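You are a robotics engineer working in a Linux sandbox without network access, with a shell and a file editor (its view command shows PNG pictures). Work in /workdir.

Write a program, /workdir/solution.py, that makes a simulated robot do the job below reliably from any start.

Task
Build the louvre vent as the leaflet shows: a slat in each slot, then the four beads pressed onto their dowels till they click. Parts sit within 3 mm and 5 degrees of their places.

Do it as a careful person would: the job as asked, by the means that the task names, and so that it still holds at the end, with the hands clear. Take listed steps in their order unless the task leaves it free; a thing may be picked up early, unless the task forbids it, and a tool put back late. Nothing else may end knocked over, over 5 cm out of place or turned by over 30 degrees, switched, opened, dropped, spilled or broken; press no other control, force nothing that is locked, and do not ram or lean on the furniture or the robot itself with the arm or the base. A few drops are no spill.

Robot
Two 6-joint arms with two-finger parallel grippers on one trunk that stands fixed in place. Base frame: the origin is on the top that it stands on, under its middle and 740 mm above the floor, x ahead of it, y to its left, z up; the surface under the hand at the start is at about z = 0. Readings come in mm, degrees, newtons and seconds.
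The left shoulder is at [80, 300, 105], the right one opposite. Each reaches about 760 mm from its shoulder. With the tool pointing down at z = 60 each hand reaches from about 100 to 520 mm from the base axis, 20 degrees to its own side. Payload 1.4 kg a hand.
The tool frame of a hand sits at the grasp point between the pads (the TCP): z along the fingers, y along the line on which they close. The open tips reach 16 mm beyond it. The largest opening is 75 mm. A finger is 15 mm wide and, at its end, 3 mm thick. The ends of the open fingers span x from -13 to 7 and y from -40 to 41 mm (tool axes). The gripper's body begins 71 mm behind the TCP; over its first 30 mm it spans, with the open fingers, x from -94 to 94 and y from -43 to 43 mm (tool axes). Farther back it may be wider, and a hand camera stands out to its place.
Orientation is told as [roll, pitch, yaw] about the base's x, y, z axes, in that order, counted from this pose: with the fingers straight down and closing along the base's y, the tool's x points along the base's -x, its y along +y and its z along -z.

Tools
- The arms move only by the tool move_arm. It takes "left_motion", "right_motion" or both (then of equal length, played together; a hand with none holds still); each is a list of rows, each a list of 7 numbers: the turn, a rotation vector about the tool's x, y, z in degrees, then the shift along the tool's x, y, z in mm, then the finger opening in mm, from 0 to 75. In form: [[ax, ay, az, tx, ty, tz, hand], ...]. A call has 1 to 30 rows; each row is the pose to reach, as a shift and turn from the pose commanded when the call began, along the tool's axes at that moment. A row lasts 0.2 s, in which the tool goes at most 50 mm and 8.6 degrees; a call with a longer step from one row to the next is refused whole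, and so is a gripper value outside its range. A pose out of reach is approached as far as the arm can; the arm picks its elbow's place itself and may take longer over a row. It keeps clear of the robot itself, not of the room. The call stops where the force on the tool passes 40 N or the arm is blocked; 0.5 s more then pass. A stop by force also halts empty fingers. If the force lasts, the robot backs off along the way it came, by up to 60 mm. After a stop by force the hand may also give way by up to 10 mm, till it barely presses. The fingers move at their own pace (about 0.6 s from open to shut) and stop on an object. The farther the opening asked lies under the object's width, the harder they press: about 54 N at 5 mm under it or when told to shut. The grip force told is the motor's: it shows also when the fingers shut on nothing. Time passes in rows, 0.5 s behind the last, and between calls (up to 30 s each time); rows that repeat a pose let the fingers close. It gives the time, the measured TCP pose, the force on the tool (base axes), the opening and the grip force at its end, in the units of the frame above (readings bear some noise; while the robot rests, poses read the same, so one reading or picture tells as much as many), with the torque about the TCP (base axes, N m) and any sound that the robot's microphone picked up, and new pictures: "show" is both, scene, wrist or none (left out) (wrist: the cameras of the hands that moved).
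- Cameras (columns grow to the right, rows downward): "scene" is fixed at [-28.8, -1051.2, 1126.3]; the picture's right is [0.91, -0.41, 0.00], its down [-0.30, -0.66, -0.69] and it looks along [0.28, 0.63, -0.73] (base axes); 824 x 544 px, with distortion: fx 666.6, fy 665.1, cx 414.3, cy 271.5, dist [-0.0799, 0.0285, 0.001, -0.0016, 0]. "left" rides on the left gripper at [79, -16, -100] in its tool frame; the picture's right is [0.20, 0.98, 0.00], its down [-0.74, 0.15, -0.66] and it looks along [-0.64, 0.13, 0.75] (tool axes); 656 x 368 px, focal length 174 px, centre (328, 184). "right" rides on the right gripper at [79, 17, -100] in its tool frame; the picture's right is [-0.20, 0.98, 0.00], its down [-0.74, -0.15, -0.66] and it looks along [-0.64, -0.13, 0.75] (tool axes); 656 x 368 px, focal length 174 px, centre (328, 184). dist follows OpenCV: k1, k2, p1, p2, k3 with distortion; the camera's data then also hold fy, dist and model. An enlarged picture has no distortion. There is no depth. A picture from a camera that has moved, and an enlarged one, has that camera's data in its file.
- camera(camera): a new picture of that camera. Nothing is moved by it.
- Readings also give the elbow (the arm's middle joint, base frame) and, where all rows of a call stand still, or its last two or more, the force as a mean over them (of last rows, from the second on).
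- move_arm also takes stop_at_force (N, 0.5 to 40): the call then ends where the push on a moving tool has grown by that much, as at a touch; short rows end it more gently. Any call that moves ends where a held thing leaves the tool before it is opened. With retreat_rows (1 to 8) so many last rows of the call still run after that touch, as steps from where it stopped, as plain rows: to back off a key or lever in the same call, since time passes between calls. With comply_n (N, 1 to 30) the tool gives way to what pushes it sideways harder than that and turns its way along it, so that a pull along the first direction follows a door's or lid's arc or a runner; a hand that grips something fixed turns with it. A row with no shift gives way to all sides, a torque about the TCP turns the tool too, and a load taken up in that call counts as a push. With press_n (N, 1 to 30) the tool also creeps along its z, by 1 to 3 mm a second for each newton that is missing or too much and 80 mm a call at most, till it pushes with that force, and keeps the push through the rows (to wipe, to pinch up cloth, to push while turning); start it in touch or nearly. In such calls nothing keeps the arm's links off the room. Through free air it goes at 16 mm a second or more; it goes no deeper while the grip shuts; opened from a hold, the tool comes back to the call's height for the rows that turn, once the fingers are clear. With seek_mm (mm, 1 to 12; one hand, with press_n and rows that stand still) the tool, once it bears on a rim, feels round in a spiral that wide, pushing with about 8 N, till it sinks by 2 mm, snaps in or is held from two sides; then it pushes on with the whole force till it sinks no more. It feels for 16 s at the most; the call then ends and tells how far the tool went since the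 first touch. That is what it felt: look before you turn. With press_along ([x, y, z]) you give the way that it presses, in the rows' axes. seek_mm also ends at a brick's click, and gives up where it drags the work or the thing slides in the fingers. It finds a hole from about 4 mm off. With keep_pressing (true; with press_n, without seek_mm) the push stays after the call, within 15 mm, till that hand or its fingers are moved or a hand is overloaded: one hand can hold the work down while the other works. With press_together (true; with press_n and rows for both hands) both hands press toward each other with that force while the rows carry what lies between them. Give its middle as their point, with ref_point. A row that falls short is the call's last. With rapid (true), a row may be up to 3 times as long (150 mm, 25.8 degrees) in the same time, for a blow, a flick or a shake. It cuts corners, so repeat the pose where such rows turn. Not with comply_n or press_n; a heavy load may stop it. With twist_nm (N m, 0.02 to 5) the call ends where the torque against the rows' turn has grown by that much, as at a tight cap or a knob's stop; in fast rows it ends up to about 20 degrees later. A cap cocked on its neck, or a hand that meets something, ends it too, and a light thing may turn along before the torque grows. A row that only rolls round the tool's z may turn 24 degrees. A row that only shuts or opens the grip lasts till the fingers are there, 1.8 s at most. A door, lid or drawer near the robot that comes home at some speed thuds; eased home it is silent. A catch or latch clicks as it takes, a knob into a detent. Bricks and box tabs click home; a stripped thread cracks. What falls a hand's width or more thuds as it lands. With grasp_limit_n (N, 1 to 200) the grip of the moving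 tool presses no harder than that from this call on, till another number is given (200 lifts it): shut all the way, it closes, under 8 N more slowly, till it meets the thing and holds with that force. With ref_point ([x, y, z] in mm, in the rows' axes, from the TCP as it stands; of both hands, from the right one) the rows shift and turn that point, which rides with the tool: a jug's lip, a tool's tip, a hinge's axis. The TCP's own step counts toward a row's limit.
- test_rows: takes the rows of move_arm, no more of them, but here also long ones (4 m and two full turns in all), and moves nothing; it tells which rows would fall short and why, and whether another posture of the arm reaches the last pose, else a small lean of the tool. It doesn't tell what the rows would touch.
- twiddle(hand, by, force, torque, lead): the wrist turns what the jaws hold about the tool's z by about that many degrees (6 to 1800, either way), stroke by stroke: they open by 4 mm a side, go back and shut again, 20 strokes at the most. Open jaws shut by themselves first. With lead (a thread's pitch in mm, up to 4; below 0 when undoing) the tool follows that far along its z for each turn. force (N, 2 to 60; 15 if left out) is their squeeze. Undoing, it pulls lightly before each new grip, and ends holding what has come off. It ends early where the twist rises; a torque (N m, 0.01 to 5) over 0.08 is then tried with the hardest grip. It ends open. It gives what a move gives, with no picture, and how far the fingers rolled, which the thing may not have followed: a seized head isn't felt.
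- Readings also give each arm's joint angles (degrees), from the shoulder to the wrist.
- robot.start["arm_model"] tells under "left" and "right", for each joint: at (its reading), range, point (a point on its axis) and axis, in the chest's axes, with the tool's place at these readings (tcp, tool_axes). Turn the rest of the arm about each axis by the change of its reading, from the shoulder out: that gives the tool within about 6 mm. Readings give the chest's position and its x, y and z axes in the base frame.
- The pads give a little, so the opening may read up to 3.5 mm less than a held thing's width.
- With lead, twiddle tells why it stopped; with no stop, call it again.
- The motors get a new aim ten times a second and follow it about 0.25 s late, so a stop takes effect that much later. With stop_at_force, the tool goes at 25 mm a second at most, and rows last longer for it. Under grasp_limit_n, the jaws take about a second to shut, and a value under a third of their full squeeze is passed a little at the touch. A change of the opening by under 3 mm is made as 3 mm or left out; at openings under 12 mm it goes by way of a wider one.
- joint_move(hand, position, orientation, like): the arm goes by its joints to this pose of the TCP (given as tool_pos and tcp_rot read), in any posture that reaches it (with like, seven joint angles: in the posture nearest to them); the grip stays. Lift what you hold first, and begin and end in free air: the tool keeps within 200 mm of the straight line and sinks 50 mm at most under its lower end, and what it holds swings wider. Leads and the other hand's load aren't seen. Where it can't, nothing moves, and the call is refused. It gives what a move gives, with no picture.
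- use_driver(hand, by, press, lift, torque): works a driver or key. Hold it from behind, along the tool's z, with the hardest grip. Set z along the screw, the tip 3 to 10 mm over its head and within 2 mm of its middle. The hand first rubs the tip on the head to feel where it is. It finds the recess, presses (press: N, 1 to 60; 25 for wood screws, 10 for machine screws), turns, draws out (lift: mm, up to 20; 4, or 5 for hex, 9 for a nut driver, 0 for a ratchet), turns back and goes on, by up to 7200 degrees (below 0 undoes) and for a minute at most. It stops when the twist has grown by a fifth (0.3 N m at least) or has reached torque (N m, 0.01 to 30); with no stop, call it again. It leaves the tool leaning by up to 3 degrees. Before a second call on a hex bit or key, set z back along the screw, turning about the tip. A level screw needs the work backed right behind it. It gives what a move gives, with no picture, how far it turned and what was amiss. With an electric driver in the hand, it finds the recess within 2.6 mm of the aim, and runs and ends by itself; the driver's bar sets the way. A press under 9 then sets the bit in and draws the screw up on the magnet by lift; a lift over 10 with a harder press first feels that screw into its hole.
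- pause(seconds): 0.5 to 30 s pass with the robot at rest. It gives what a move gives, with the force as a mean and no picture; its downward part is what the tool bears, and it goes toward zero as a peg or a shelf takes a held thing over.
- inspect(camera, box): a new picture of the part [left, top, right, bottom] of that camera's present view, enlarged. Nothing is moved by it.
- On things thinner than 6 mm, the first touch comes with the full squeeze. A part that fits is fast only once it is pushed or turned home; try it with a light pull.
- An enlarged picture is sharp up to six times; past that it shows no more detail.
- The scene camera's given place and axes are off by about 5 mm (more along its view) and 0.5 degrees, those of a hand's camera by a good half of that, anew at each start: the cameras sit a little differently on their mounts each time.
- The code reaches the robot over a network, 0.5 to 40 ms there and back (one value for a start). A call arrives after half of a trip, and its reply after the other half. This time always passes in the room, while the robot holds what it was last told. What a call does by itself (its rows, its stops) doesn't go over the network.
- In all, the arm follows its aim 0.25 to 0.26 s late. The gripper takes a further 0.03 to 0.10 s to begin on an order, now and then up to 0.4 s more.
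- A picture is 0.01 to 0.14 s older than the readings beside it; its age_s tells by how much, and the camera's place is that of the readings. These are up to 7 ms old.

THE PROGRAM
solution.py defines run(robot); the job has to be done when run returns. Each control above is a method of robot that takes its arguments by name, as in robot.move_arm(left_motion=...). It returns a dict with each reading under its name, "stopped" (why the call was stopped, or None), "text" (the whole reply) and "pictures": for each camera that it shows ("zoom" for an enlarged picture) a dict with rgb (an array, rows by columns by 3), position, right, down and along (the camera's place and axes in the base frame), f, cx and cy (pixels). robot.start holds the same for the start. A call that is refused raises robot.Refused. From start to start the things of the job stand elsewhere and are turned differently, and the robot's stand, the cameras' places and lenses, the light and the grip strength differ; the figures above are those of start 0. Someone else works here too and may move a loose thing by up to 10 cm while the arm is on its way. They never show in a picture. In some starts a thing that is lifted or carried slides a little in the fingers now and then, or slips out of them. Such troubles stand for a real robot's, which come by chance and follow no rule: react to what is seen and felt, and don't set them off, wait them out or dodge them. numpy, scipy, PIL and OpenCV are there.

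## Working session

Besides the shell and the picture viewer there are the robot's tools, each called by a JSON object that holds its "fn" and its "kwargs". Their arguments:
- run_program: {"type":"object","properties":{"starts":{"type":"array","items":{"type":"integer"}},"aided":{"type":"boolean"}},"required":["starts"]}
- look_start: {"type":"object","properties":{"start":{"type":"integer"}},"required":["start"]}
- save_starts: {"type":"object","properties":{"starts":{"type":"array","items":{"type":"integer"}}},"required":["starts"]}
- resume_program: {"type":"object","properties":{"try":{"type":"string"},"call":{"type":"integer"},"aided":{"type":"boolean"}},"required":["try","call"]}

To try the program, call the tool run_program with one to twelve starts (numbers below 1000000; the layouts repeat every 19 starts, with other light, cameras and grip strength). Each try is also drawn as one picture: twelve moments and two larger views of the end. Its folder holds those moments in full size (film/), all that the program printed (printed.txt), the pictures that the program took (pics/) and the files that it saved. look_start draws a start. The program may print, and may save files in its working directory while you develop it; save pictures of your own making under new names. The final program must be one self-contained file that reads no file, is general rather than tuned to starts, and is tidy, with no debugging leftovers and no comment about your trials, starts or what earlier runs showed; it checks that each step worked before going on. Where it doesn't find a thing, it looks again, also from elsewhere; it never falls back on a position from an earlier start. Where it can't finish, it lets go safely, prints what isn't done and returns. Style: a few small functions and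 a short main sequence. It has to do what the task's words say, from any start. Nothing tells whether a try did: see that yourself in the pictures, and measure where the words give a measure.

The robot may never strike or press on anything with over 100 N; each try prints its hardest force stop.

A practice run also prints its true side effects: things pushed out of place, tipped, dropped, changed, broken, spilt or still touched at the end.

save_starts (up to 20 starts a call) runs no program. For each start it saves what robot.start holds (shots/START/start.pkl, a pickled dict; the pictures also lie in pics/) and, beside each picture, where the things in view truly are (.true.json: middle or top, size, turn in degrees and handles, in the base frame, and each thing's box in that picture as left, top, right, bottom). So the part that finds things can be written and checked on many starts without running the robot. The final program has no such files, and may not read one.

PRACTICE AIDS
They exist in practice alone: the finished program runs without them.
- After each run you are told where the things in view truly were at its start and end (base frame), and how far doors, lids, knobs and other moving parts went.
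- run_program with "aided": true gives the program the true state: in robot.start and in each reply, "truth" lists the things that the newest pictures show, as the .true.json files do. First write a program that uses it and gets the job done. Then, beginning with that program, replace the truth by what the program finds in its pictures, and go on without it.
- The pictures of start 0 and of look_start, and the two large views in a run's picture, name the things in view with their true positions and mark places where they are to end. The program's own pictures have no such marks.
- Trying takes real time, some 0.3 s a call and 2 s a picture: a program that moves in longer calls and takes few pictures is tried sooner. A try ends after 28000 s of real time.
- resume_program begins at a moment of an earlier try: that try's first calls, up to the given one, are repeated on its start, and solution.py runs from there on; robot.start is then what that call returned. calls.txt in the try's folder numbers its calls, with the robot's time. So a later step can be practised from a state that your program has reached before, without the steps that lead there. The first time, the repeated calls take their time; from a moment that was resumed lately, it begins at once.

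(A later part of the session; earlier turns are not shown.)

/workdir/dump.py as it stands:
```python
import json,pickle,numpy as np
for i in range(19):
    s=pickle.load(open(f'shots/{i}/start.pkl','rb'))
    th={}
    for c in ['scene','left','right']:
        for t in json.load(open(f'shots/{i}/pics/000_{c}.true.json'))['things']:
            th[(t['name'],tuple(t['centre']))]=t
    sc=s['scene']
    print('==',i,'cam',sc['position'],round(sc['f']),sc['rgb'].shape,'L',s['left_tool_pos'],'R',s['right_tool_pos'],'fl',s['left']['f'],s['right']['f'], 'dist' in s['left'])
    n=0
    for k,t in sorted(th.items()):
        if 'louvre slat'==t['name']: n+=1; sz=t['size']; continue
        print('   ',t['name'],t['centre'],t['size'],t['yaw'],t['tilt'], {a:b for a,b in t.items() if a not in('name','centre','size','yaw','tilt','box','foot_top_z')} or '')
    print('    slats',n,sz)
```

View /workdir/v/m2.png

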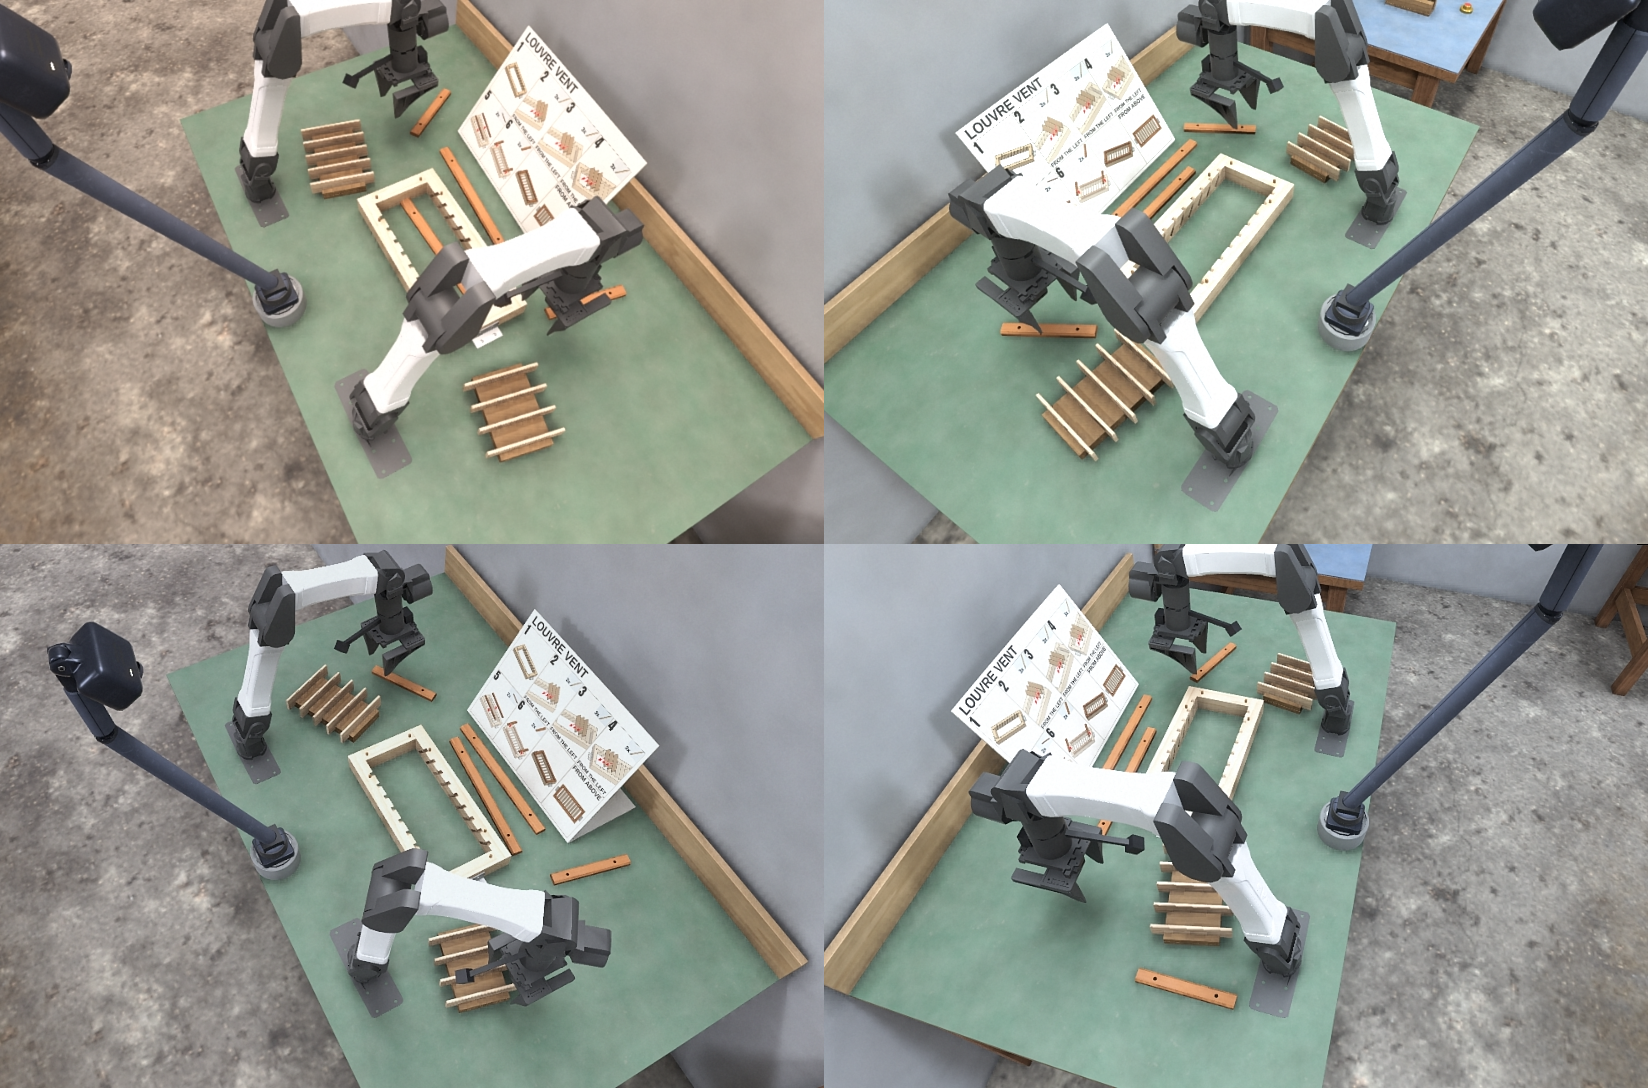

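```bash
cd /workdir; sed -i "s/sc=s\['scene'\]/P=s['pictures']; sc=P['scene']/; s/s\['left'\]/P['left']/g; s/s\['right'\]/P['right']/g" dump.py; python3 dump.py
```

```text
== 0 cam [  -28.8 -1051.2  1126.3] 667 (544, 824, 3) L [399.3, 296.9, 130.6] R [200.8, -518.1, 130.7] fl 173.5 173.5 False
    long bead [481.0, -157.0, 6.0] [329.0, 24.0, 12.0] -88.0 0 
    long bead [533.0, -150.0, 6.0] [329.0, 24.0, 12.0] -90.0 0 
    short bead [507.0, -510.0, 6.0] [24.0, 177.0, 12.0] -51.0 0 
    short bead [595.0, 226.0, 6.0] [24.0, 177.0, 12.0] 28.0 0 
    slat holder [196.0, -430.0, 11.0] [158.0, 100.0, 22.0] -110.0 0 
    slat holder [364.0, 231.0, 11.0] [200.0, 100.0, 22.0] -91.0 0 
    slats 9 [6.0, 145.0, 36.0]
== 1 cam [ -31.8 -792.4 1003.9] 494 (544, 824, 3) L [399.5, 296.3, 130.9] R [400.1, -297.1, 130.6] fl 173.5 173.5 False
    leaflet [567.0, -248.0, 133.0] [420.0, 193.0, 265.0] -92.0 0 
    long bead [351.0, -5.0, 6.0] [329.0, 24.0, 12.0] -89.0 0 
    long bead [418.0, -200.0, 6.0] [329.0, 24.0, 12.0] -94.0 0 
    short bead [321.0, -597.0, 6.0] [24.0, 177.0, 12.0] 7.0 0 
    short bead [437.0, 268.0, 6.0] [24.0, 177.0, 12.0] 0.0 0 
    slat holder [140.0, -513.0, 11.0] [158.0, 100.0, 22.0] -79.0 0 
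    slat holder [224.0, 194.0, 11.0] [200.0, 100.0, 22.0] -96.0 0 
    slats 9 [6.0, 145.0, 36.0]
== 2 cam [-157.5 -504.2  922.4] 604 (544, 824, 3) L [400.0, 296.3, 130.3] R [399.3, -297.0, 130.8] fl 173.5 173.5 False
    leaflet [618.0, -1.0, 133.0] [420.0, 193.0, 265.0] -89.0 0 
    long bead [431.0, -56.0, 6.0] [329.0, 24.0, 12.0] -90.0 0 
    long bead [478.0, -14.0, 6.0] [329.0, 24.0, 12.0] -88.0 0 
    short bead [389.0, 539.0, 6.0] [24.0, 177.0, 12.0] -72.0 0 
    short bead [515.0, -343.0, 6.0] [24.0, 177.0, 12.0] 61.0 0 
    slat holder [240.0, 351.0, 11.0] [200.0, 100.0, 22.0] -101.0 0 
    slat holder [265.0, -352.0, 11.0] [158.0, 100.0, 22.0] -126.0 0 
    slats 9 [6.0, 145.0, 36.0]
== 3 cam [ -695.1 -1471.6  1326.8] 671 (544, 824, 3) L [399.6, 296.0, 130.6] R [399.5, -297.4, 130.9] fl 173.5 173.5 False
    leaflet [662.0, 152.0, 133.0] [420.0, 193.0, 265.0] -93.0 0 
    long bead [328.0, 153.0, 6.0] [329.0, 24.0, 12.0] -74.0 0 
    long bead [516.0, -38.0, 6.0] [329.0, 24.0, 12.0] 93.0 0 
    short bead [442.0, -140.0, 6.0] [24.0, 177.0, 12.0] -14.0 0 
    short bead [467.0, 445.0, 6.0] [24.0, 177.0, 12.0] 170.0 0 
    slat holder [199.0, 475.0, 11.0] [200.0, 100.0, 22.0] -119.0 0 
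    slat holder [250.0, -216.0, 11.0] [158.0, 100.0, 22.0] -87.0 0 
    slats 9 [6.0, 145.0, 36.0]
== 4 cam [ -3.8 603.9 860.4] 544 (544, 824, 3) L [399.7, 296.5, 132.6] R [399.5, -297.4, 130.7] fl 173.5 173.5 False
    leaflet [616.0, -123.0, 133.0] [420.0, 193.0, 265.0] -92.0 0 
    long bead [433.0, -102.0, 6.0] [329.0, 24.0, 12.0] -89.0 0 
    long bead [484.0, -95.0, 6.0] [329.0, 24.0, 12.0] -90.0 0 
    short bead [413.0, -444.0, 6.0] [24.0, 177.0, 12.0] 127.0 0 
    short bead [513.0, 283.0, 6.0] [24.0, 177.0, 12.0] 147.0 0 
    slat holder [188.0, 273.0, 11.0] [200.0, 100.0, 22.0] -96.0 0 
    slat holder [227.0, -468.0, 11.0] [158.0, 100.0, 22.0] -107.0 0 
    slats 9 [6.0, 145.0, 36.0]
== 5 cam [  100.8 -1008.3   728.3] 509 (544, 824, 3) L [399.3, 296.4, 128.6] R [397.3, -296.5, 131.5] fl 173.5 173.5 False
    leaflet [665.0, -260.0, 133.0] [420.0, 193.0, 265.0] -91.0 0 
    long bead [475.0, -151.0, 6.0] [329.0, 24.0, 12.0] -94.0 0 
    long bead [533.0, -250.0, 6.0] [329.0, 24.0, 12.0] -90.0 0 
    short bead [505.0, -569.0, 6.0] [24.0, 177.0, 12.0] 72.0 0 
    short bead [550.0, 173.0, 6.0] [24.0, 177.0, 12.0] -137.0 0 
    slat holder [205.0, -577.0, 11.0] [158.0, 100.0, 22.0] -63.0 0 
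    slat holder [312.0, 141.0, 11.0] [200.0, 100.0, 22.0] -106.0 0 
    slats 9 [6.0, 145.0, 36.0]
== 6 cam [-173.5 1209.4 1559.9] 671 (544, 824, 3) L [399.6, 296.7, 114.5] R [399.6, -296.8, 130.6] fl 173.5 173.5 False
    leaflet [666.0, 247.0, 133.0] [420.0, 193.0, 265.0] -91.0 0 
    long bead [466.0, 192.0, 6.0] [329.0, 24.0, 12.0] 93.0 0 
    long bead [533.0, 250.0, 6.0] [329.0, 24.0, 12.0] -90.0 0 
    short bead [444.0, -90.0, 6.0] [24.0, 177.0, 12.0] 149.0 0 
    short bead [534.0, 551.0, 6.0] [24.0, 177.0, 12.0] -82.0 0 
    slat holder [195.0, -92.0, 11.0] [158.0, 100.0, 22.0] -84.0 0 
    slat holder [269.0, 599.0, 11.0] [200.0, 100.0, 22.0] -74.0 0 
    slats 9 [6.0, 145.0, 36.0]
== 7 cam [ -24.7  830.8 1110.2] 671 (544, 824, 3) L [399.9, 296.5, 133.9] R [399.4, -296.9, 130.4] fl 173.5 173.5 False
    leaflet [665.0, -48.0, 133.0] [420.0, 193.0, 265.0] -90.0 0 
    long bead [484.0, -53.0, 6.0] [329.0, 24.0, 12.0] -93.0 0 
    long bead [535.0, -51.0, 6.0] [329.0, 24.0, 12.0] -90.0 0 
    short bead [438.0, -382.0, 6.0] [24.0, 177.0, 12.0] -105.0 0 
    short bead [466.0, 206.0, 6.0] [24.0, 177.0, 12.0] -85.0 0 
    slat holder [238.0, -367.0, 11.0] [158.0, 100.0, 22.0] -115.0 0 
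    slat holder [292.0, 311.0, 11.0] [200.0, 100.0, 22.0] -100.0 0 
    slats 9 [6.0, 145.0, 36.0]
== 8 cam [  22.1 -530.8  983.6] 529 (544, 824, 3) L [399.4, 296.1, 130.4] R [399.1, -296.9, 130.5] fl 173.5 173.5 False
    leaflet [640.0, 30.0, 133.0] [420.0, 193.0, 265.0] -94.0 0 
    long bead [348.0, -50.0, 6.0] [329.0, 24.0, 12.0] 92.0 0 
    long bead [484.0, 44.0, 6.0] [329.0, 24.0, 12.0] -95.0 0 
    short bead [531.0, 334.0, 6.0] [24.0, 177.0, 12.0] 123.0 0 
    short bead [556.0, -287.0, 6.0] [24.0, 177.0, 12.0] 80.0 0 
    slat holder [254.0, 293.0, 11.0] [200.0, 100.0, 22.0] -104.0 0 
    slat holder [294.0, -406.0, 11.0] [158.0, 100.0, 22.0] -101.0 0 
    slats 9 [6.0, 145.0, 36.0]
== 9 cam [-93.3 533.2 879.5] 538 (544, 824, 3) L [399.4, 296.4, 130.2] R [399.4, -297.0, 130.6] fl 173.5 173.5 False
    leaflet [666.0, -51.0, 133.0] [420.0, 193.0, 265.0] -89.0 0 
    long bead [481.0, -30.0, 6.0] [329.0, 24.0, 12.0] -91.0 0 
    long bead [532.0, -111.0, 6.0] [329.0, 24.0, 12.0] -91.0 0 
    short bead [462.0, 295.0, 6.0] [24.0, 177.0, 12.0] -60.0 0 
    short bead [503.0, -354.0, 6.0] [24.0, 177.0, 12.0] 119.0 0 
    slat holder [234.0, -407.0, 11.0] [158.0, 100.0, 22.0] -99.0 0 
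    slat holder [284.0, 337.0, 11.0] [200.0, 100.0, 22.0] -101.0 0 
    slats 9 [6.0, 145.0, 36.0]
== 10 cam [ -63.2 -693.3 1282.3] 666 (544, 824, 3) L [399.7, 296.9, 130.5] R [247.1, -485.2, 130.5] fl 173.5 173.5 False
    leaflet [663.0, -54.0, 133.0] [420.0, 193.0, 265.0] -89.0 0 
    long bead [475.0, -71.0, 6.0] [329.0, 24.0, 12.0] -96.0 0 
    long bead [533.0, -50.0, 6.0] [329.0, 24.0, 12.0] -90.0 0 
    short bead [469.0, 304.0, 6.0] [24.0, 177.0, 12.0] 30.0 0 
    short bead [576.0, -342.0, 6.0] [24.0, 177.0, 12.0] -103.0 0 
    slat holder [243.0, -404.0, 11.0] [158.0, 100.0, 22.0] -104.0 0 
    slat holder [281.0, 311.0, 11.0] [200.0, 100.0, 22.0] -65.0 0 
    slats 9 [6.0, 145.0, 36.0]
== 11 cam [ 63.  610.6 889.1] 509 (544, 824, 3) L [399.5, 296.7, 130.0] R [399.2, -297.0, 130.8] fl 173.5 173.5 False
    leaflet [668.0, -94.0, 133.0] [420.0, 193.0, 265.0] -90.0 0 
    long bead [480.0, 4.0, 6.0] [329.0, 24.0, 12.0] -89.0 0 
    long bead [533.0, -100.0, 6.0] [329.0, 24.0, 12.0] -90.0 0 
    short bead [206.0, 397.0, 6.0] [24.0, 177.0, 12.0] 90.0 0 
    short bead [413.0, -442.0, 6.0] [24.0, 177.0, 12.0] -20.0 0 
    slat holder [186.0, -399.0, 11.0] [158.0, 100.0, 22.0] -100.0 0 
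    slat holder [243.0, 221.0, 11.0] [200.0, 100.0, 22.0] -77.0 0 
    slats 9 [6.0, 145.0, 36.0]
== 12 cam [  -46.6 -1032.8  1110.1] 640 (544, 824, 3) L [400.0, 296.3, 108.2] R [399.7, -296.6, 130.5] fl 173.5 173.5 False
    leaflet [620.0, -206.0, 133.0] [420.0, 193.0, 265.0] -89.0 0 
    long bead [425.0, -164.0, 6.0] [329.0, 24.0, 12.0] -94.0 0 
    long bead [483.0, -216.0, 6.0] [329.0, 24.0, 12.0] -90.0 0 
    short bead [270.0, 331.0, 6.0] [24.0, 177.0, 12.0] 81.0 0 
    short bead [517.0, -470.0, 6.0] [24.0, 177.0, 12.0] -101.0 0 
    slat holder [246.0, 144.0, 11.0] [200.0, 100.0, 22.0] -82.0 0 
    slat holder [256.0, -540.0, 11.0] [158.0, 100.0, 22.0] -107.0 0 
    slats 9 [6.0, 145.0, 36.0]
== 13 cam [-248.9  743.3 1059.1] 671 (544, 824, 3) L [399.7, 296.3, 130.0] R [399.5, -296.5, 131.0] fl 173.5 173.5 False
    leaflet [614.0, -126.0, 133.0] [420.0, 193.0, 265.0] -88.0 0 
    long bead [428.0, -195.0, 6.0] [329.0, 24.0, 12.0] -89.0 0 
    long bead [484.0, -83.0, 6.0] [329.0, 24.0, 12.0] -89.0 0 
    short bead [405.0, -500.0, 6.0] [24.0, 177.0, 12.0] 57.0 0 
    short bead [548.0, 197.0, 6.0] [24.0, 177.0, 12.0] -49.0 0 
    slat holder [193.0, -455.0, 11.0] [158.0, 100.0, 22.0] -96.0 0 
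    slat holder [258.0, 254.0, 11.0] [200.0, 100.0, 22.0] -99.0 0 
    slats 8 [6.0, 145.0, 36.0]
== 14 cam [-145.3  712.8 1236.9] 671 (544, 824, 3) L [399.6, 296.5, 130.2] R [399.4, -296.7, 130.3] fl 173.5 173.5 False
    leaflet [666.0, -36.0, 133.0] [420.0, 193.0, 265.0] -88.0 0 
    long bead [475.0, -51.0, 6.0] [329.0, 24.0, 12.0] -90.0 0 
    long bead [518.0, -26.0, 6.0] [329.0, 24.0, 12.0] -89.0 0 
    short bead [473.0, -426.0, 6.0] [24.0, 177.0, 12.0] -105.0 0 
    short bead [605.0, 314.0, 6.0] [24.0, 177.0, 12.0] 153.0 0 
    slat holder [211.0, -354.0, 11.0] [158.0, 100.0, 22.0] -70.0 0 
    slat holder [334.0, 339.0, 11.0] [200.0, 100.0, 22.0] -67.0 0 
    slats 9 [6.0, 145.0, 36.0]
== 15 cam [-457.8  664.8 1138.5] 671 (544, 824, 3) L [399.2, 297.2, 130.4] R [210.5, -512.2, 130.8] fl 173.5 173.5 False
    long bead [483.0, -78.0, 6.0] [329.0, 24.0, 12.0] -91.0 0 
    long bead [534.0, -50.0, 6.0] [329.0, 24.0, 12.0] -90.0 0 
    short bead [387.0, 330.0, 6.0] [24.0, 177.0, 12.0] -157.0 0 
    short bead [531.0, -478.0, 6.0] [24.0, 177.0, 12.0] -174.0 0 
    slat holder [199.0, 239.0, 11.0] [200.0, 100.0, 22.0] -102.0 0 
    slat holder [354.0, -454.0, 11.0] [158.0, 100.0, 22.0] -72.0 0 
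    slats 8 [6.0, 145.0, 36.0]
== 16 cam [-624.4 -808.1 1502.4] 671 (544, 824, 3) L [399.0, 296.4, 130.1] R [399.2, -296.9, 130.8] fl 173.5 173.5 False
    leaflet [616.0, -80.0, 133.0] [420.0, 193.0, 265.0] -90.0 0 
    long bead [435.0, 33.0, 6.0] [329.0, 24.0, 12.0] -89.0 0 
    long bead [487.0, -39.0, 6.0] [329.0, 24.0, 12.0] -91.0 0 
    short bead [384.0, 455.0, 6.0] [24.0, 177.0, 12.0] -68.0 0 
    short bead [449.0, -390.0, 6.0] [24.0, 177.0, 12.0] -51.0 0 
    slat holder [207.0, -398.0, 11.0] [158.0, 100.0, 22.0] -70.0 0 
    slat holder [260.0, 291.0, 11.0] [200.0, 100.0, 22.0] -95.0 0 
    slats 9 [6.0, 145.0, 36.0]
== 17 cam [-256.  1041.  1457.3] 671 (544, 824, 3) L [399.2, 296.5, 131.0] R [398.9, -296.7, 130.8] fl 173.5 173.5 False
    leaflet [667.0, -128.0, 133.0] [420.0, 193.0, 265.0] -88.0 0 
    long bead [480.0, -2.0, 6.0] [329.0, 24.0, 12.0] 94.0 0 
    long bead [533.0, -50.0, 6.0] [329.0, 24.0, 12.0] -90.0 0 
    short bead [504.0, 265.0, 6.0] [24.0, 177.0, 12.0] 38.0 0 
    short bead [563.0, -447.0, 6.0] [24.0, 177.0, 12.0] -115.0 0 
    slat holder [236.0, 278.0, 11.0] [200.0, 100.0, 22.0] -74.0 0 
    slat holder [290.0, -419.0, 11.0] [158.0, 100.0, 22.0] -124.0 0 
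    slats 9 [6.0, 145.0, 36.0]
== 18 cam [-403.3 1147.1 1152. ] 671 (544, 824, 3) L [398.8, 296.5, 130.2] R [208.6, -513.3, 130.8] fl 173.5 173.5 False
    long bead [433.0, -143.0, 6.0] [329.0, 24.0, 12.0] -92.0 0 
    long bead [483.0, -100.0, 6.0] [329.0, 24.0, 12.0] -90.0 0 
    short bead [461.0, 172.0, 6.0] [24.0, 177.0, 12.0] 121.0 0 
    short bead [508.0, -406.0, 6.0] [24.0, 177.0, 12.0] -82.0 0 
    slat holder [251.0, 234.0, 11.0] [200.0, 100.0, 22.0] -85.0 0 
    slat holder [290.0, -445.0, 11.0] [158.0, 100.0, 22.0] -86.0 0 
    slats 9 [6.0, 145.0, 36.0]
```

```bash
cd /workdir; cat > solution.py <<'E'
import numpy as np, cv2, pickle
def run(robot):
    print(dir(robot))
    import os, sys
    print(os.getcwd(), sys.version, os.cpu_count())
    print(robot.start.get('truth'))
    r=robot.inspect(camera='scene', box=[430,0,700,180])
    print(r['text']); print({k:v for k,v in r['pictures']['zoom'].items() if k!='rgb'}, r['pictures']['zoom']['rgb'].shape)
    r=robot.inspect(camera='scene', box=[430,60,630,220])
    r=robot.inspect(camera='scene', box=[310,150,500,280])
    r=robot.inspect(camera='scene', box=[380,180,470,240])
    r=robot.inspect(camera='left', box=[200,100,456,260])
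    print(r['text']); print({k:v for k,v in r['pictures']['zoom'].items() if k!='rgb'}, r['pictures']['zoom']['rgb'].shape)
    r=robot.inspect(camera='left', box=[0,0,656,368])
    print(r['text']); print({k:v for k,v in r['pictures']['zoom'].items() if k!='rgb'}, r['pictures']['zoom']['rgb'].shape)
    r=robot.inspect(camera='left', box=[280,130,380,190])
    print(r['text']); print({k:v for k,v in r['pictures']['zoom'].items() if k!='rgb'}, r['pictures']['zoom']['rgb'].shape)
E
```

```text
(no output)
```

{"fn": "run_program", "kwargs": {"starts": [2], "aided": true}}

```text
start 2: the program ran to its end; ended at 0 s after 7 calls; force stops 0; side effects: none; picture: runs/002_start2/film.png
truly, at the start (base frame, mm): louvre slat middle [256.0, 434.0, 28.0], turned -101.0 degrees; louvre slat middle [248.0, 393.0, 28.0], turned -101.0 degrees; louvre slat middle [240.0, 351.0, 28.0], turned -101.0 degrees; louvre slat middle [232.0, 310.0, 28.0], turned -101.0 degrees; louvre slat middle [224.0, 269.0, 28.0], turned -101.0 degrees; louvre slat middle [302.0, -302.0, 28.0], turned -126.0 degrees; louvre slat middle [278.0, -335.0, 28.0], turned -126.0 degrees; louvre slat middle [253.0, -369.0, 28.0], turned -126.0 degrees; louvre slat middle [228.0, -403.0, 28.0], turned -126.0 degrees; long bead middle [431.0, -56.0, 6.0], turned -90.0 degrees; short bead middle [389.0, 539.0, 6.0], turned -72.0 degrees; long bead middle [478.0, -14.0, 6.0], turned -88.0 degrees; short bead middle [515.0, -343.0, 6.0], turned 61.0 degrees; slat holder middle [265.0, -352.0, 11.0], turned -126.0 degrees; slat holder middle [240.0, 351.0, 11.0], turned -101.0 degrees; leaflet middle [618.0, -1.0, 133.0], turned -89.0 degrees
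truly, at the end (base frame, mm): louvre slat middle [256.0, 434.0, 28.0], turned -101.0 degrees; louvre slat middle [248.0, 393.0, 28.0], turned -101.0 degrees; louvre slat middle [240.0, 351.0, 28.0], turned -101.0 degrees; louvre slat middle [232.0, 310.0, 28.0], turned -101.0 degrees; louvre slat middle [224.0, 269.0, 28.0], turned -101.0 degrees; louvre slat middle [302.0, -302.0, 28.0], turned -126.0 degrees; louvre slat middle [278.0, -335.0, 28.0], turned -126.0 degrees; louvre slat middle [253.0, -369.0, 28.0], turned -126.0 degrees; louvre slat middle [228.0, -403.0, 28.0], turned -126.0 degrees; long bead middle [431.0, -56.0, 6.0], turned -90.0 degrees; short bead middle [389.0, 539.0, 6.0], turned -72.0 degrees; long bead middle [478.0, -14.0, 6.0], turned -88.0 degrees; short bead middle [515.0, -343.0, 6.0], turned 61.0 degrees; slat holder middle [265.0, -352.0, 11.0], turned -126.0 degrees; slat holder middle [240.0, 351.0, 11.0], turned -101.0 degrees; leaflet middle [618.0, -1.0, 133.0], turned -89.0 degrees
, -335.0, 28.0], 'size': [6.0, 145.0, 36.0], 'yaw': -126.0, 'tilt': 0, 'foot_top_z': [10.0, 46.0]}, {'name': 'louvre slat', 'centre': [253.0, -369.0, 28.0], 'size': [6.0, 145.0, 36.0], 'yaw': -126.0, 'tilt': 0, 'foot_top_z': [10.0, 46.0]}, {'name': 'louvre slat', 'centre': [228.0, -403.0, 28.0], 'size': [6.0, 145.0, 36.0], 'yaw': -126.0, 'tilt': 0, 'foot_top_z': [10.0, 46.0]}, {'name': 'long bead', 'centre': [431.0, -56.0, 6.0], 'size': [329.0, 24.0, 12.0], 'yaw': -90.0, 'tilt': 0, 'foot_top_z': [0.0, 12.0]}, {'name': 'short bead', 'centre': [389.0, 539.0, 6.0], 'size': [24.0, 177.0, 12.0], 'yaw': -72.0, 'tilt': 0, 'foot_top_z': [0.0, 12.0]}, {'name': 'long bead', 'centre': [478.0, -14.0, 6.0], 'size': [329.0, 24.0, 12.0], 'yaw': -88.0, 'tilt': 0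, 'foot_top_z': [0.0, 12.0]}, {'name': 'short bead', 'centre': [515.0, -343.0, 6.0], 'size': [24.0, 177.0, 12.0], 'yaw': 61.0, 'tilt': 0, 'foot_top_z': [0.0, 12.0]}, {'name': 'slat holder', 'centre': [265.0, -352.0, 11.0], 'size': [158.0, 100.0, 22.0], 'yaw': -126.0, 'tilt': 0, 'foot_top_z': [0.0, 22.0]}, {'name': 'slat holder', 'centre': [240.0, 351.0, 11.0], 'size': [200.0, 100.0, 22.0], 'yaw': -101.0, 'tilt': 0, 'foot_top_z': [0.0, 22.0]}, {'name': 'leaflet', 'centre': [618.0, -1.0, 133.0], 'size': [420.0, 193.0, 265.0], 'yaw': -89.0, 'tilt': 0, 'foot_top_z': [0.0, 265.0]}]
2.86 times; it has an f, cx and cy of its own
{'position': array([-157.5, -504.2,  922.4]), 'right': array([ 0.7581, -0.6522,  0.    ]), 'down': array([-0.5327, -0.6192, -0.5769]), 'along': array([ 0.3762,  0.4373, -0.8168]), 'f': 1729.0, 'cx': -33.9, 'cy': 805.9, 'age_s': 0.098} (543, 824, 3)
2.30 times; it has an f, cx and cy of its own
{'position': array([321.1, 280.3, 229.4]), 'right': array([-0.2128,  0.9771, -0.011 ]), 'down': array([0.7299, 0.1665, 0.663 ]), 'along': array([ 0.6496,  0.1331, -0.7485]), 'f': 399.1, 'cx': 328.0, 'cy': 193.2, 'age_s': 0.072} (368, 656, 3)
1.00 times; it has an f, cx and cy of its own
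{'position': array([321.1, 280.3, 229.4]), 'right': array([-0.2129,  0.9771, -0.011 ]), 'down': array([0.7299, 0.1665, 0.663 ]), 'along': array([ 0.6496,  0.1331, -0.7485]), 'f': 173.5, 'cx': 328.0, 'cy': 184.0, 'age_s': 0.089} (368, 656, 3)
6.13 times; it has an f, cx and cy of its own
{'position': array([321.1, 280.3, 229.4]), 'right': array([-0.2129,  0.9771, -0.011 ]), 'down': array([0.7299, 0.1665, 0.663 ]), 'along': array([ 0.6496,  0.1331, -0.7485]), 'f': 1064.3, 'cx': 315.7, 'cy': 331.2, 'age_s': 0.096} (368, 656, 3)
```

```bash
cd /workdir; ls -R runs/002_start2; head -c 1500 runs/002_start2/printed.txt; cat runs/002_start2/calls.txt; cd runs/002_start2/pics; python3 -c "
import cv2,numpy as np,glob
f=sorted(glob.glob('*zoom*.png'));print(f)
ims=[cv2.resize(cv2.imread(x),(824,544)) for x in f[:4]]
cv2.imwrite('/workdir/v/a.png',np.vstack([np.hstack(ims[:2]),np.hstack(ims[2:])]))"
```

```text
runs/002_start2:
calls.txt
film
film.png
pics
printed.txt
solution.py

runs/002_start2/film:
00_0s.png
01_0s.png
02_0s.png
03_0s.png
04_0s.png
05_0s.png
06_0s.png
07_0s.png
08_0s.png
09_0s.png
10_0s.png
11_0s.png

runs/002_start2/pics:
000_left.json
000_left.png
000_right.json
000_right.png
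000_scene.json
000_scene.png
001_zoom.json
001_zoom.png
002_zoom.json
002_zoom.png
003_zoom.json
003_zoom.png
004_zoom.json
004_zoom.png
005_zoom.json
005_zoom.png
006_zoom.json
006_zoom.png
007_zoom.json
007_zoom.png
['Refused', '__class__', '__delattr__', '__dict__', '__dir__', '__doc__', '__eq__', '__firstlineno__', '__format__', '__ge__', '__getattr__', '__getattribute__', '__getstate__', '__gt__', '__hash__', '__init__', '__init_subclass__', '__le__', '__lt__', '__module__', '__ne__', '__new__', '__reduce__', '__reduce_ex__', '__repr__', '__setattr__', '__sizeof__', '__static_attributes__', '__str__', '__subclasshook__', '__weakref__', '_answer', '_n', 'start']
/workdir/runs/002_start2 3.13.15 (main, Aug  5 2026, 12:25:43) [GCC 15.3.0] 2
[{'name': 'louvre slat', 'centre': [256.0, 434.0, 28.0], 'size': [6.0, 145.0, 36.0], 'yaw': -101.0, 'tilt': 0, 'foot_top_z': [10.0, 46.0]}, {'name': 'louvre slat', 'centre': [248.0, 393.0, 28.0], 'size': [6.0, 145.0, 36.0], 'yaw': -101.0, 'tilt': 0, 'foot_top_z': [10.0, 46.0]}, {'name': 'louvre slat', 'centre': [240.0, 351.0, 28.0], 'size': [6.0, 145.0, 36.0], 'yaw': -101.0, 'tilt': 0, 'foot_top_z': [10.0, 46.0]}, {'name': 'louvre slat', 'centre': [232.0, 310.0, 28.0], 'size': [6.0, 145.0, 36.0], 'yaw': -101.0, 'tilt': 0, 'foot_top_z': [10.0, 46.0]}, {'name': 'louvre slat', 'centre': [224.0, 269.0, 28.0], 'size': [6.0, 145.0, 36.0], 'yaw': -101.0, 'tilt': 0, 'foot_top_z': [10.0, 46.0]}, {'name': 'louvre slat', 'centre': [302.0, -302.0, 28.0], 'size': [6.0, 145.0, 36.0], 'yaw': -126.0, 'tilt': 0, 'foot_top_z': [10.0, 46.0]}, {'name': 'louvre slat', 'centre': [278.0, -335.0, 28.0], 'size': [6.0, 145.0, 36.0], 'yaw': -126.0, 'tilt': 0, 'foot_top_z': [10.1 0.1 s inspect
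2 0.1 s inspect
3 0.1 s inspect
4 0.2 s inspect
5 0.2 s inspect
6 0.3 s inspect
7 0.3 s inspect
['001_zoom.png', '002_zoom.png', '003_zoom.png', '004_zoom.png', '005_zoom.png', '006_zoom.png', '007_zoom.png']
```

View /workdir/v/a.png

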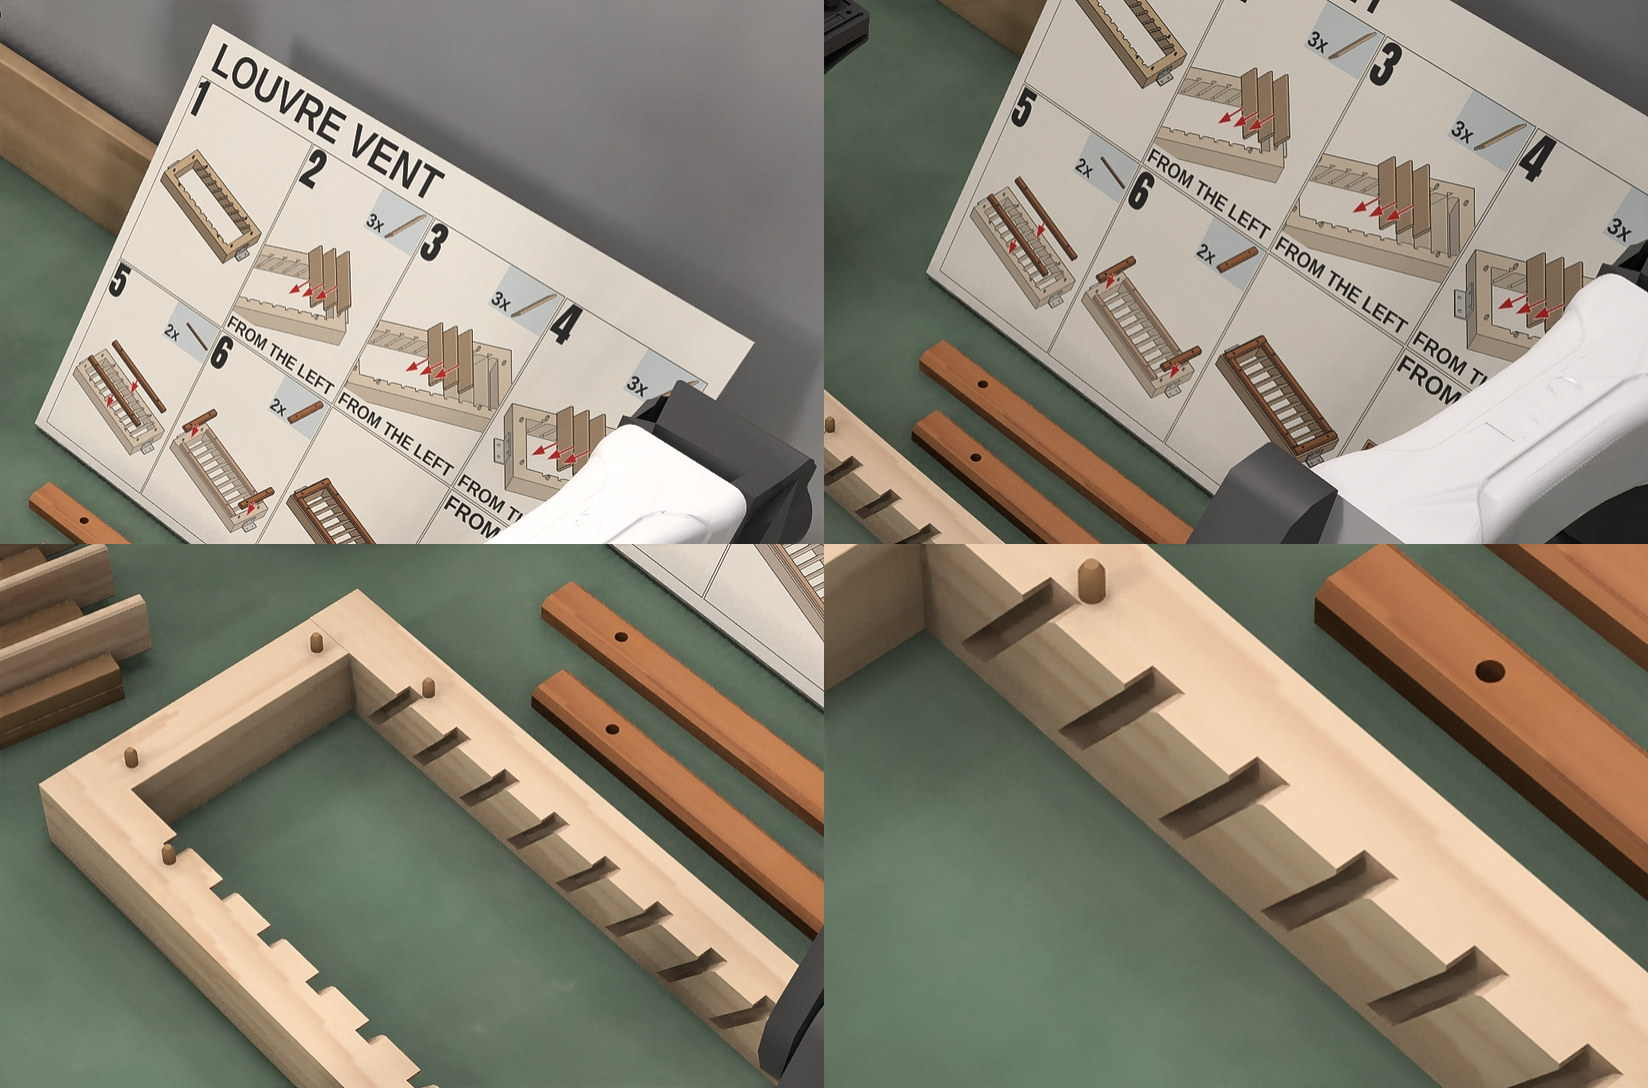

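View /workdir/runs/002_start2/film.png

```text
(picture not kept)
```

```bash
cd /workdir; python3 -c "
import pickle,numpy as np
for i in [1,2,6]:
    s=pickle.load(open(f'shots/{i}/start.pkl','rb'))
    for h in ['left','right']:
        print(i,h,s['arm_model'][h], s[h+'_tool_pos'], s[h+'_tcp_rot'], s['chest position'])
print(list(s.keys()))
"
```

```text
1 left {'at': [0.25, 24.87, 0.0, 72.72, 82.02, 89.44, 0.78], 'range': [[-148.0, 173.0], [-88.0, 118.0], [0.0, 0.0], [2.0, 175.0], [-88.0, 88.0], [2.0, 178.0], [-118.0, 118.0]], 'point': [[60.0, 300.0, -40.9], [80.0, 299.9, 0.0], [80.0, 299.9, 0.0], [191.0, 299.4, 239.6], [441.8, 298.3, 266.7], [481.8, 298.1, 193.0], [442.5, 298.0, 157.4]], 'axis': [[0.0, 0.0, -1.0], [0.0044, 1.0, 0.0], [0.0, 0.0, 0.0], [0.0044, 1.0, 0.0], [0.0044, 1.0, 0.0], [1.0, -0.0044, 0.0069], [-0.0069, 0.0097, 0.9999]], 'slides': [False, False, False, False, False, False, False], 'tcp': [399.4, 296.3, 26.1], 'tool_axes': [[-0.9999, -0.0093, -0.0068], [-0.0092, 0.9999, -0.0098], [0.0069, -0.0097, -0.9999]]} [399.5, 296.3, 130.9] [-0.6, -0.4, 0.5] [0.0, -0.1, 104.8]
1 right {'at': [0.2, 24.88, 0.0, 72.79, 81.84, 89.55, 0.72], 'range': [[-148.0, 173.0], [-88.0, 118.0], [0.0, 0.0], [2.0, 175.0], [-88.0, 88.0], [2.0, 178.0], [-118.0, 118.0]], 'point': [[60.0, -300.0, -40.9], [80.0, -299.9, 0.0], [80.0, -299.9, 0.0], [191.1, -299.5, 239.5], [441.9, -298.7, 266.3], [482.0, -298.6, 192.6], [442.8, -298.4, 157.0]], 'axis': [[0.0, 0.0, 1.0], [-0.0034, 1.0, 0.0], [0.0, 0.0, 0.0], [-0.0034, 1.0, 0.0], [-0.0034, 1.0, 0.0], [-1.0, -0.0034, -0.0086], [0.0086, 0.008, -0.9999]], 'slides': [False, False, False, False, False, False, False], 'tcp': [400.0, -297.0, 25.6], 'tool_axes': [[-0.9999, 0.0091, -0.0085], [0.009, 0.9999, 0.008], [0.0086, 0.008, -0.9999]]}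 [400.1, -297.1, 130.6] [0.5, -0.5, -0.5] [0.0, -0.1, 104.8]
2 left {'at': [0.28, 24.81, 0.0, 72.97, 81.67, 89.47, 0.83], 'range': [[-148.0, 173.0], [-88.0, 118.0], [0.0, 0.0], [2.0, 175.0], [-88.0, 88.0], [2.0, 178.0], [-118.0, 118.0]], 'point': [[60.0, 300.0, -40.9], [80.0, 299.9, 0.0], [80.0, 299.9, 0.0], [190.8, 299.3, 239.7], [441.7, 298.1, 265.9], [481.9, 297.9, 192.3], [442.7, 297.8, 156.6]], 'axis': [[0.0, 0.0, -1.0], [0.0049, 1.0, 0.0], [0.0, 0.0, 0.0], [0.0049, 1.0, 0.0], [0.0049, 1.0, 0.0], [0.9999, -0.0049, 0.0094], [-0.0094, 0.0093, 0.9999]], 'slides': [False, False, False, False, False, False, False], 'tcp': [399.9, 296.2, 25.2], 'tool_axes': [[-0.9999, -0.0096, -0.0093], [-0.0095, 0.9999, -0.0094], [0.0094, -0.0093, -0.9999]]} [400.0, 296.3, 130.3] [-0.5, -0.5, 0.5] [-0.0, -0.1, 105.1]
2 right {'at': [0.2, 24.88, 0.0, 72.81, 81.94, 89.54, 0.64], 'range': [[-148.0, 173.0], [-88.0, 118.0], [0.0, 0.0], [2.0, 175.0], [-88.0, 88.0], [2.0, 178.0], [-118.0, 118.0]], 'point': [[60.0, -300.0, -40.9], [80.0, -299.9, 0.0], [80.0, -299.9, 0.0], [191.1, -299.5, 239.5], [441.9, -298.7, 266.2], [481.9, -298.6, 192.5], [442.6, -298.4, 156.9]], 'axis': [[0.0, 0.0, 1.0], [-0.0034, 1.0, 0.0], [0.0, 0.0, 0.0], [-0.0034, 1.0, 0.0], [-0.0034, 1.0, 0.0], [-1.0, -0.0034, -0.0065], [0.0065, 0.008, -0.9999]], 'slides': [False, False, False, False, False, False, False], 'tcp': [399.4, -297.0, 25.7], 'tool_axes': [[-1.0, 0.0078, -0.0064], [0.0077, 0.9999, 0.008], [0.0065, 0.008, -0.9999]]} [399.3, -297.0, 130.8] [0.5, -0.4, -0.4] [-0.0, -0.1, 105.1]
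6 left {'at': [0.26, 24.53, 0.0, 76.99, 78.03, 89.61, 0.7], 'range': [[-148.0, 173.0], [-88.0, 118.0], [0.0, 0.0], [2.0, 175.0], [-88.0, 88.0], [2.0, 178.0], [-118.0, 118.0]], 'point': [[60.0, 300.0, -40.9], [80.0, 299.9, 0.0], [80.0, 299.9, 0.0], [189.6, 299.4, 240.2], [441.6, 298.3, 250.1], [481.7, 298.1, 176.4], [442.5, 298.0, 140.8]], 'axis': [[0.0, 0.0, -1.0], [0.0045, 1.0, 0.0], [0.0, 0.0, 0.0], [0.0045, 1.0, 0.0], [0.0045, 1.0, 0.0], [1.0, -0.0045, 0.0079], [-0.0079, 0.0069, 0.9999]], 'slides': [False, False, False, False, False, False, False], 'tcp': [399.5, 296.8, 9.4], 'tool_axes': [[-0.9999, -0.0078, -0.0078], [-0.0077, 0.9999, -0.007], [0.0079, -0.0069, -0.9999]]} [399.6, 296.7, 114.5] [-0.4, -0.4, 0.4] [-0.0, -0.1, 104.9]
6 right {'at': [0.24, 24.91, 0.0, 72.81, 81.9, 89.58, 0.73], 'range': [[-148.0, 173.0], [-88.0, 118.0], [0.0, 0.0], [2.0, 175.0], [-88.0, 88.0], [2.0, 178.0], [-118.0, 118.0]], 'point': [[60.0, -300.0, -40.9], [80.0, -299.9, 0.0], [80.0, -299.9, 0.0], [191.2, -299.4, 239.5], [442.1, -298.4, 266.0], [482.0, -298.3, 192.3], [442.8, -298.2, 156.7]], 'axis': [[0.0, 0.0, 1.0], [-0.0041, 1.0, 0.0], [0.0, 0.0, 0.0], [-0.0041, 1.0, 0.0], [-0.0041, 1.0, 0.0], [-1.0, -0.0041, -0.0066], [0.0066, 0.0074, -1.0]], 'slides': [False, False, False, False, False, False, False], 'tcp': [399.6, -296.8, 25.4], 'tool_axes': [[-0.9999, 0.0087, -0.0065], [0.0086, 0.9999, 0.0074], [0.0066, 0.0074, -1.0]]} [399.6, -296.8, 130.6] [0.4, -0.4, -0.5] [-0.0, -0.1, 104.9]
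['stopped', 'text', 'time_s', 'left_tool_pos', 'left_tcp_rot', 'left_wrist_force', 'left_ft_torque', 'left_opening', 'left_grasp_force', 'left_joint angles', 'left_elbow', 'right_tool_pos', 'right_tcp_rot', 'right_wrist_force', 'right_ft_torque', 'right_opening', 'right_grasp_force', 'right_joint angles', 'right_elbow', 'chest position', 'chest axes', 'pictures', 'arm_model']
```

```bash
mkdir -p /workdir/dev; cd /workdir; cat > dev/xlib.py <<'E'
import numpy as np, cv2, pickle, time, os
from scipy.spatial.transform import Rotation as Rot
np.set_printoptions(precision=2, suppress=True, linewidth=160)
DOWN=np.diag([-1.,1,-1])
def rpy2R(r): return Rot.from_euler('xyz',r,degrees=True).as_matrix()@DOWN
def R2rpy(R): return Rot.from_matrix(R@DOWN).as_euler('xyz',degrees=True)
def T(R,p):
    M=np.eye(4); M[:3,:3]=R; M[:3,3]=p; return M
def inv(M): return T(M[:3,:3].T,-M[:3,:3].T@M[:3,3])
def rv(v): return Rot.from_rotvec(v,degrees=True).as_matrix()
def tov(R): return Rot.from_matrix(R).as_rotvec(degrees=True)
def pose(r,h): return T(rpy2R(r[h+'_tcp_rot']),r[h+'_tool_pos'])
def P(p,rpy=(0,0,0)): return T(rpy2R(rpy),p)
def camT(c): return T(np.array([c['right'],c['down'],c['along']]).T,c['position'])
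class Kin:
    def __init__(s,start,h):
        m=start['arm_model'][h]; k=[0,1,3,4,5,6]; c=np.array(start['chest position'])
        s.at=np.array(m['at'])[k]; s.lim=np.array(m['range'])[k]; s.pt=np.array(m['point'])[k]+c
        s.ax=np.array(m['axis'])[k]; s.ax/=np.linalg.norm(s.ax,axis=1)[:,None]
        s.T0=T(Rot.from_matrix(np.array(m['tool_axes']).T).as_matrix(),np.array(m['tcp'])+c)
    def fk(s,q,full=False):
        M=np.eye(4); pts=[];axs=[]
        for a,p,d in zip(s.ax,s.pt,np.radians(q-s.at)):
            pts.append(M[:3,:3]@p+M[:3,3]); axs.append(M[:3,:3]@a)
            R=cv2.Rodrigues(a*d)[0]; M=M@T(R,p-R@p)
        M=M@s.T0
        return (M,np.array(pts),np.array(axs)) if full else M
    def ik(s,G,q0,margin=0,it=60):
        q=np.array(q0,float); lo,hi=s.lim[:,0]+margin,s.lim[:,1]-margin
        for _ in range(it):
            M,p,a=s.fk(q,True)
            e=np.r_[G[:3,3]-M[:3,3],200*cv2.Rodrigues(G[:3,:3]@M[:3,:3].T)[0].ravel()]
            n=np.linalg.norm(e)
            if n<.05: break
            J=np.r_[np.cross(a,M[:3,3]-p).T,200*a.T]
            dq=np.linalg.solve(J.T@J+np.eye(6)*(1+n*2),J.T@e)
            dq*=min(1,.4/np.abs(dq).max())
            q=np.clip(q+np.degrees(dq),lo,hi)
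        return q,n
def joints(r,h): return np.array(r[h+'_joint angles'])[[0,1,3,4,5,6]]
class Bot:
    def __init__(s,robot):
        s.r=robot; s.last=robot.start; s.cmd={h:pose(robot.start,h) for h in('left','right')}; s.op={h:75 for h in s.cmd}; s.log=[]
    def rows(s,h,G,op=None,step=40,astep=7,n=None,hold=0):
        D=inv(s.cmd[h])@G; v=tov(D[:3,:3]); t=D[:3,3]
        op=s.op[h] if op is None else op
        n=n or int(max(1,np.ceil(np.linalg.norm(t)/step),np.ceil(np.linalg.norm(v)/astep)))
        return [[*map(float,v*k/n),*map(float,t*k/n),float(op)] for k in list(range(1,n+1))+[n]*hold]
    def go(s,h,G,op=None,step=40,astep=7,n=None,hold=0,**kw):
        rows=s.rows(h,G,op,step,astep,n,hold)
        r=s.r.move_arm(**{h+'_motion':rows},**kw); s.last=r; s.cmd[h]=G.copy()
        if op is not None: s.op[h]=op
        if r['stopped']: print('STOP',r['stopped'])
        s.log.append(('go',h,G.copy(),{k:v for k,v in r.items() if k!='pictures'}))
        return r
    def zoom(s,cam,box,name=None):
        r=s.r.inspect(camera=cam,box=[int(b) for b in box]); p=r['pictures']['zoom']
        if name: pickle.dump((p,{k:v for k,v in s.last.items() if k!='pictures'},{k:v for k,v in r.items() if k!='pictures'}),open(name+'.pkl','wb'))
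        return p
def project(c,X,Tc=None):
    Tc=camT(c) if Tc is None else Tc
    Y=(np.asarray(X,float)-Tc[:3,3])@Tc[:3,:3]; x=Y[...,0]/Y[...,2]; y=Y[...,1]/Y[...,2]
    if c.get('dist') is not None:
        k1,k2,p1,p2,k3=c['dist']; r2=x*x+y*y; f=1+k1*r2+k2*r2**2+k3*r2**3
        x,y=x*f+2*p1*x*y+p2*(r2+2*x*x),y*f+p1*(r2+2*y*y)+2*p2*x*y
    return np.stack([c['cx']+c['f']*x,c['cy']+c.get('fy',c['f'])*y],-1)
def box_of(c,X,pad=0):
    u=project(c,X); h,w=c['rgb'].shape[:2]
    return [max(0,u[:,0].min()-pad),max(0,u[:,1].min()-pad),min(w,u[:,0].max()+pad),min(h,u[:,1].max()+pad)]
def back(c,uv,z,Tc=None):
    Tc=camT(c) if Tc is None else Tc
    uv=np.asarray(uv,float); d=np.stack([(uv[...,0]-c['cx'])/c['f'],(uv[...,1]-c['cy'])/c.get('fy',c['f']),np.ones(uv.shape[:-1])],-1)@Tc[:3,:3].T
    return Tc[:3,3]+d*((z-Tc[2,3])/d[...,2])[...,None]
E
cat > solution.py <<'E'
import sys; sys.path.insert(0,'/workdir/dev')
from xlib import *
def run(robot):
    b=Bot(robot); t0=time.time()
    sc=robot.start['pictures']['scene']
    th=robot.start['truth']
    pickle.dump(robot.start,open('start.pkl','wb'))
    for h,s in(('left',1),('right',-1)):
        G=b.cmd[h].copy(); G[2,3]=230; r=b.go(h,G); 
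        r=b.go(h,P([60,s*560,230],[0,0,s*90]),hold=2)
        print(r['text'],time.time()-t0)
    r=robot.camera(camera='scene'); print(r['text'],r.keys()); pickle.dump(r,open('scene.pkl','wb'))
    lf=[t for t in r['truth'] if t['name']=='leaflet'][0]; x,y,_=lf['centre']
    corners=lambda x0,x1,y0,y1,z0,z1:np.array([[a,b_,c] for a in(x0,x1) for b_ in(y0,y1) for c in(z0,z1)])
    b.zoom('scene',box_of(sc,[[x-97,y-215,0],[x-97,y+215,0],[x+30,y-215,265],[x+30,y+215,265]]),'leaf')
    b.zoom('scene',box_of(sc,corners(x-430,x-220,y-240,y+240,0,40)),'frame')
    print(time.time()-t0)
E
```

```text
(no output)
```

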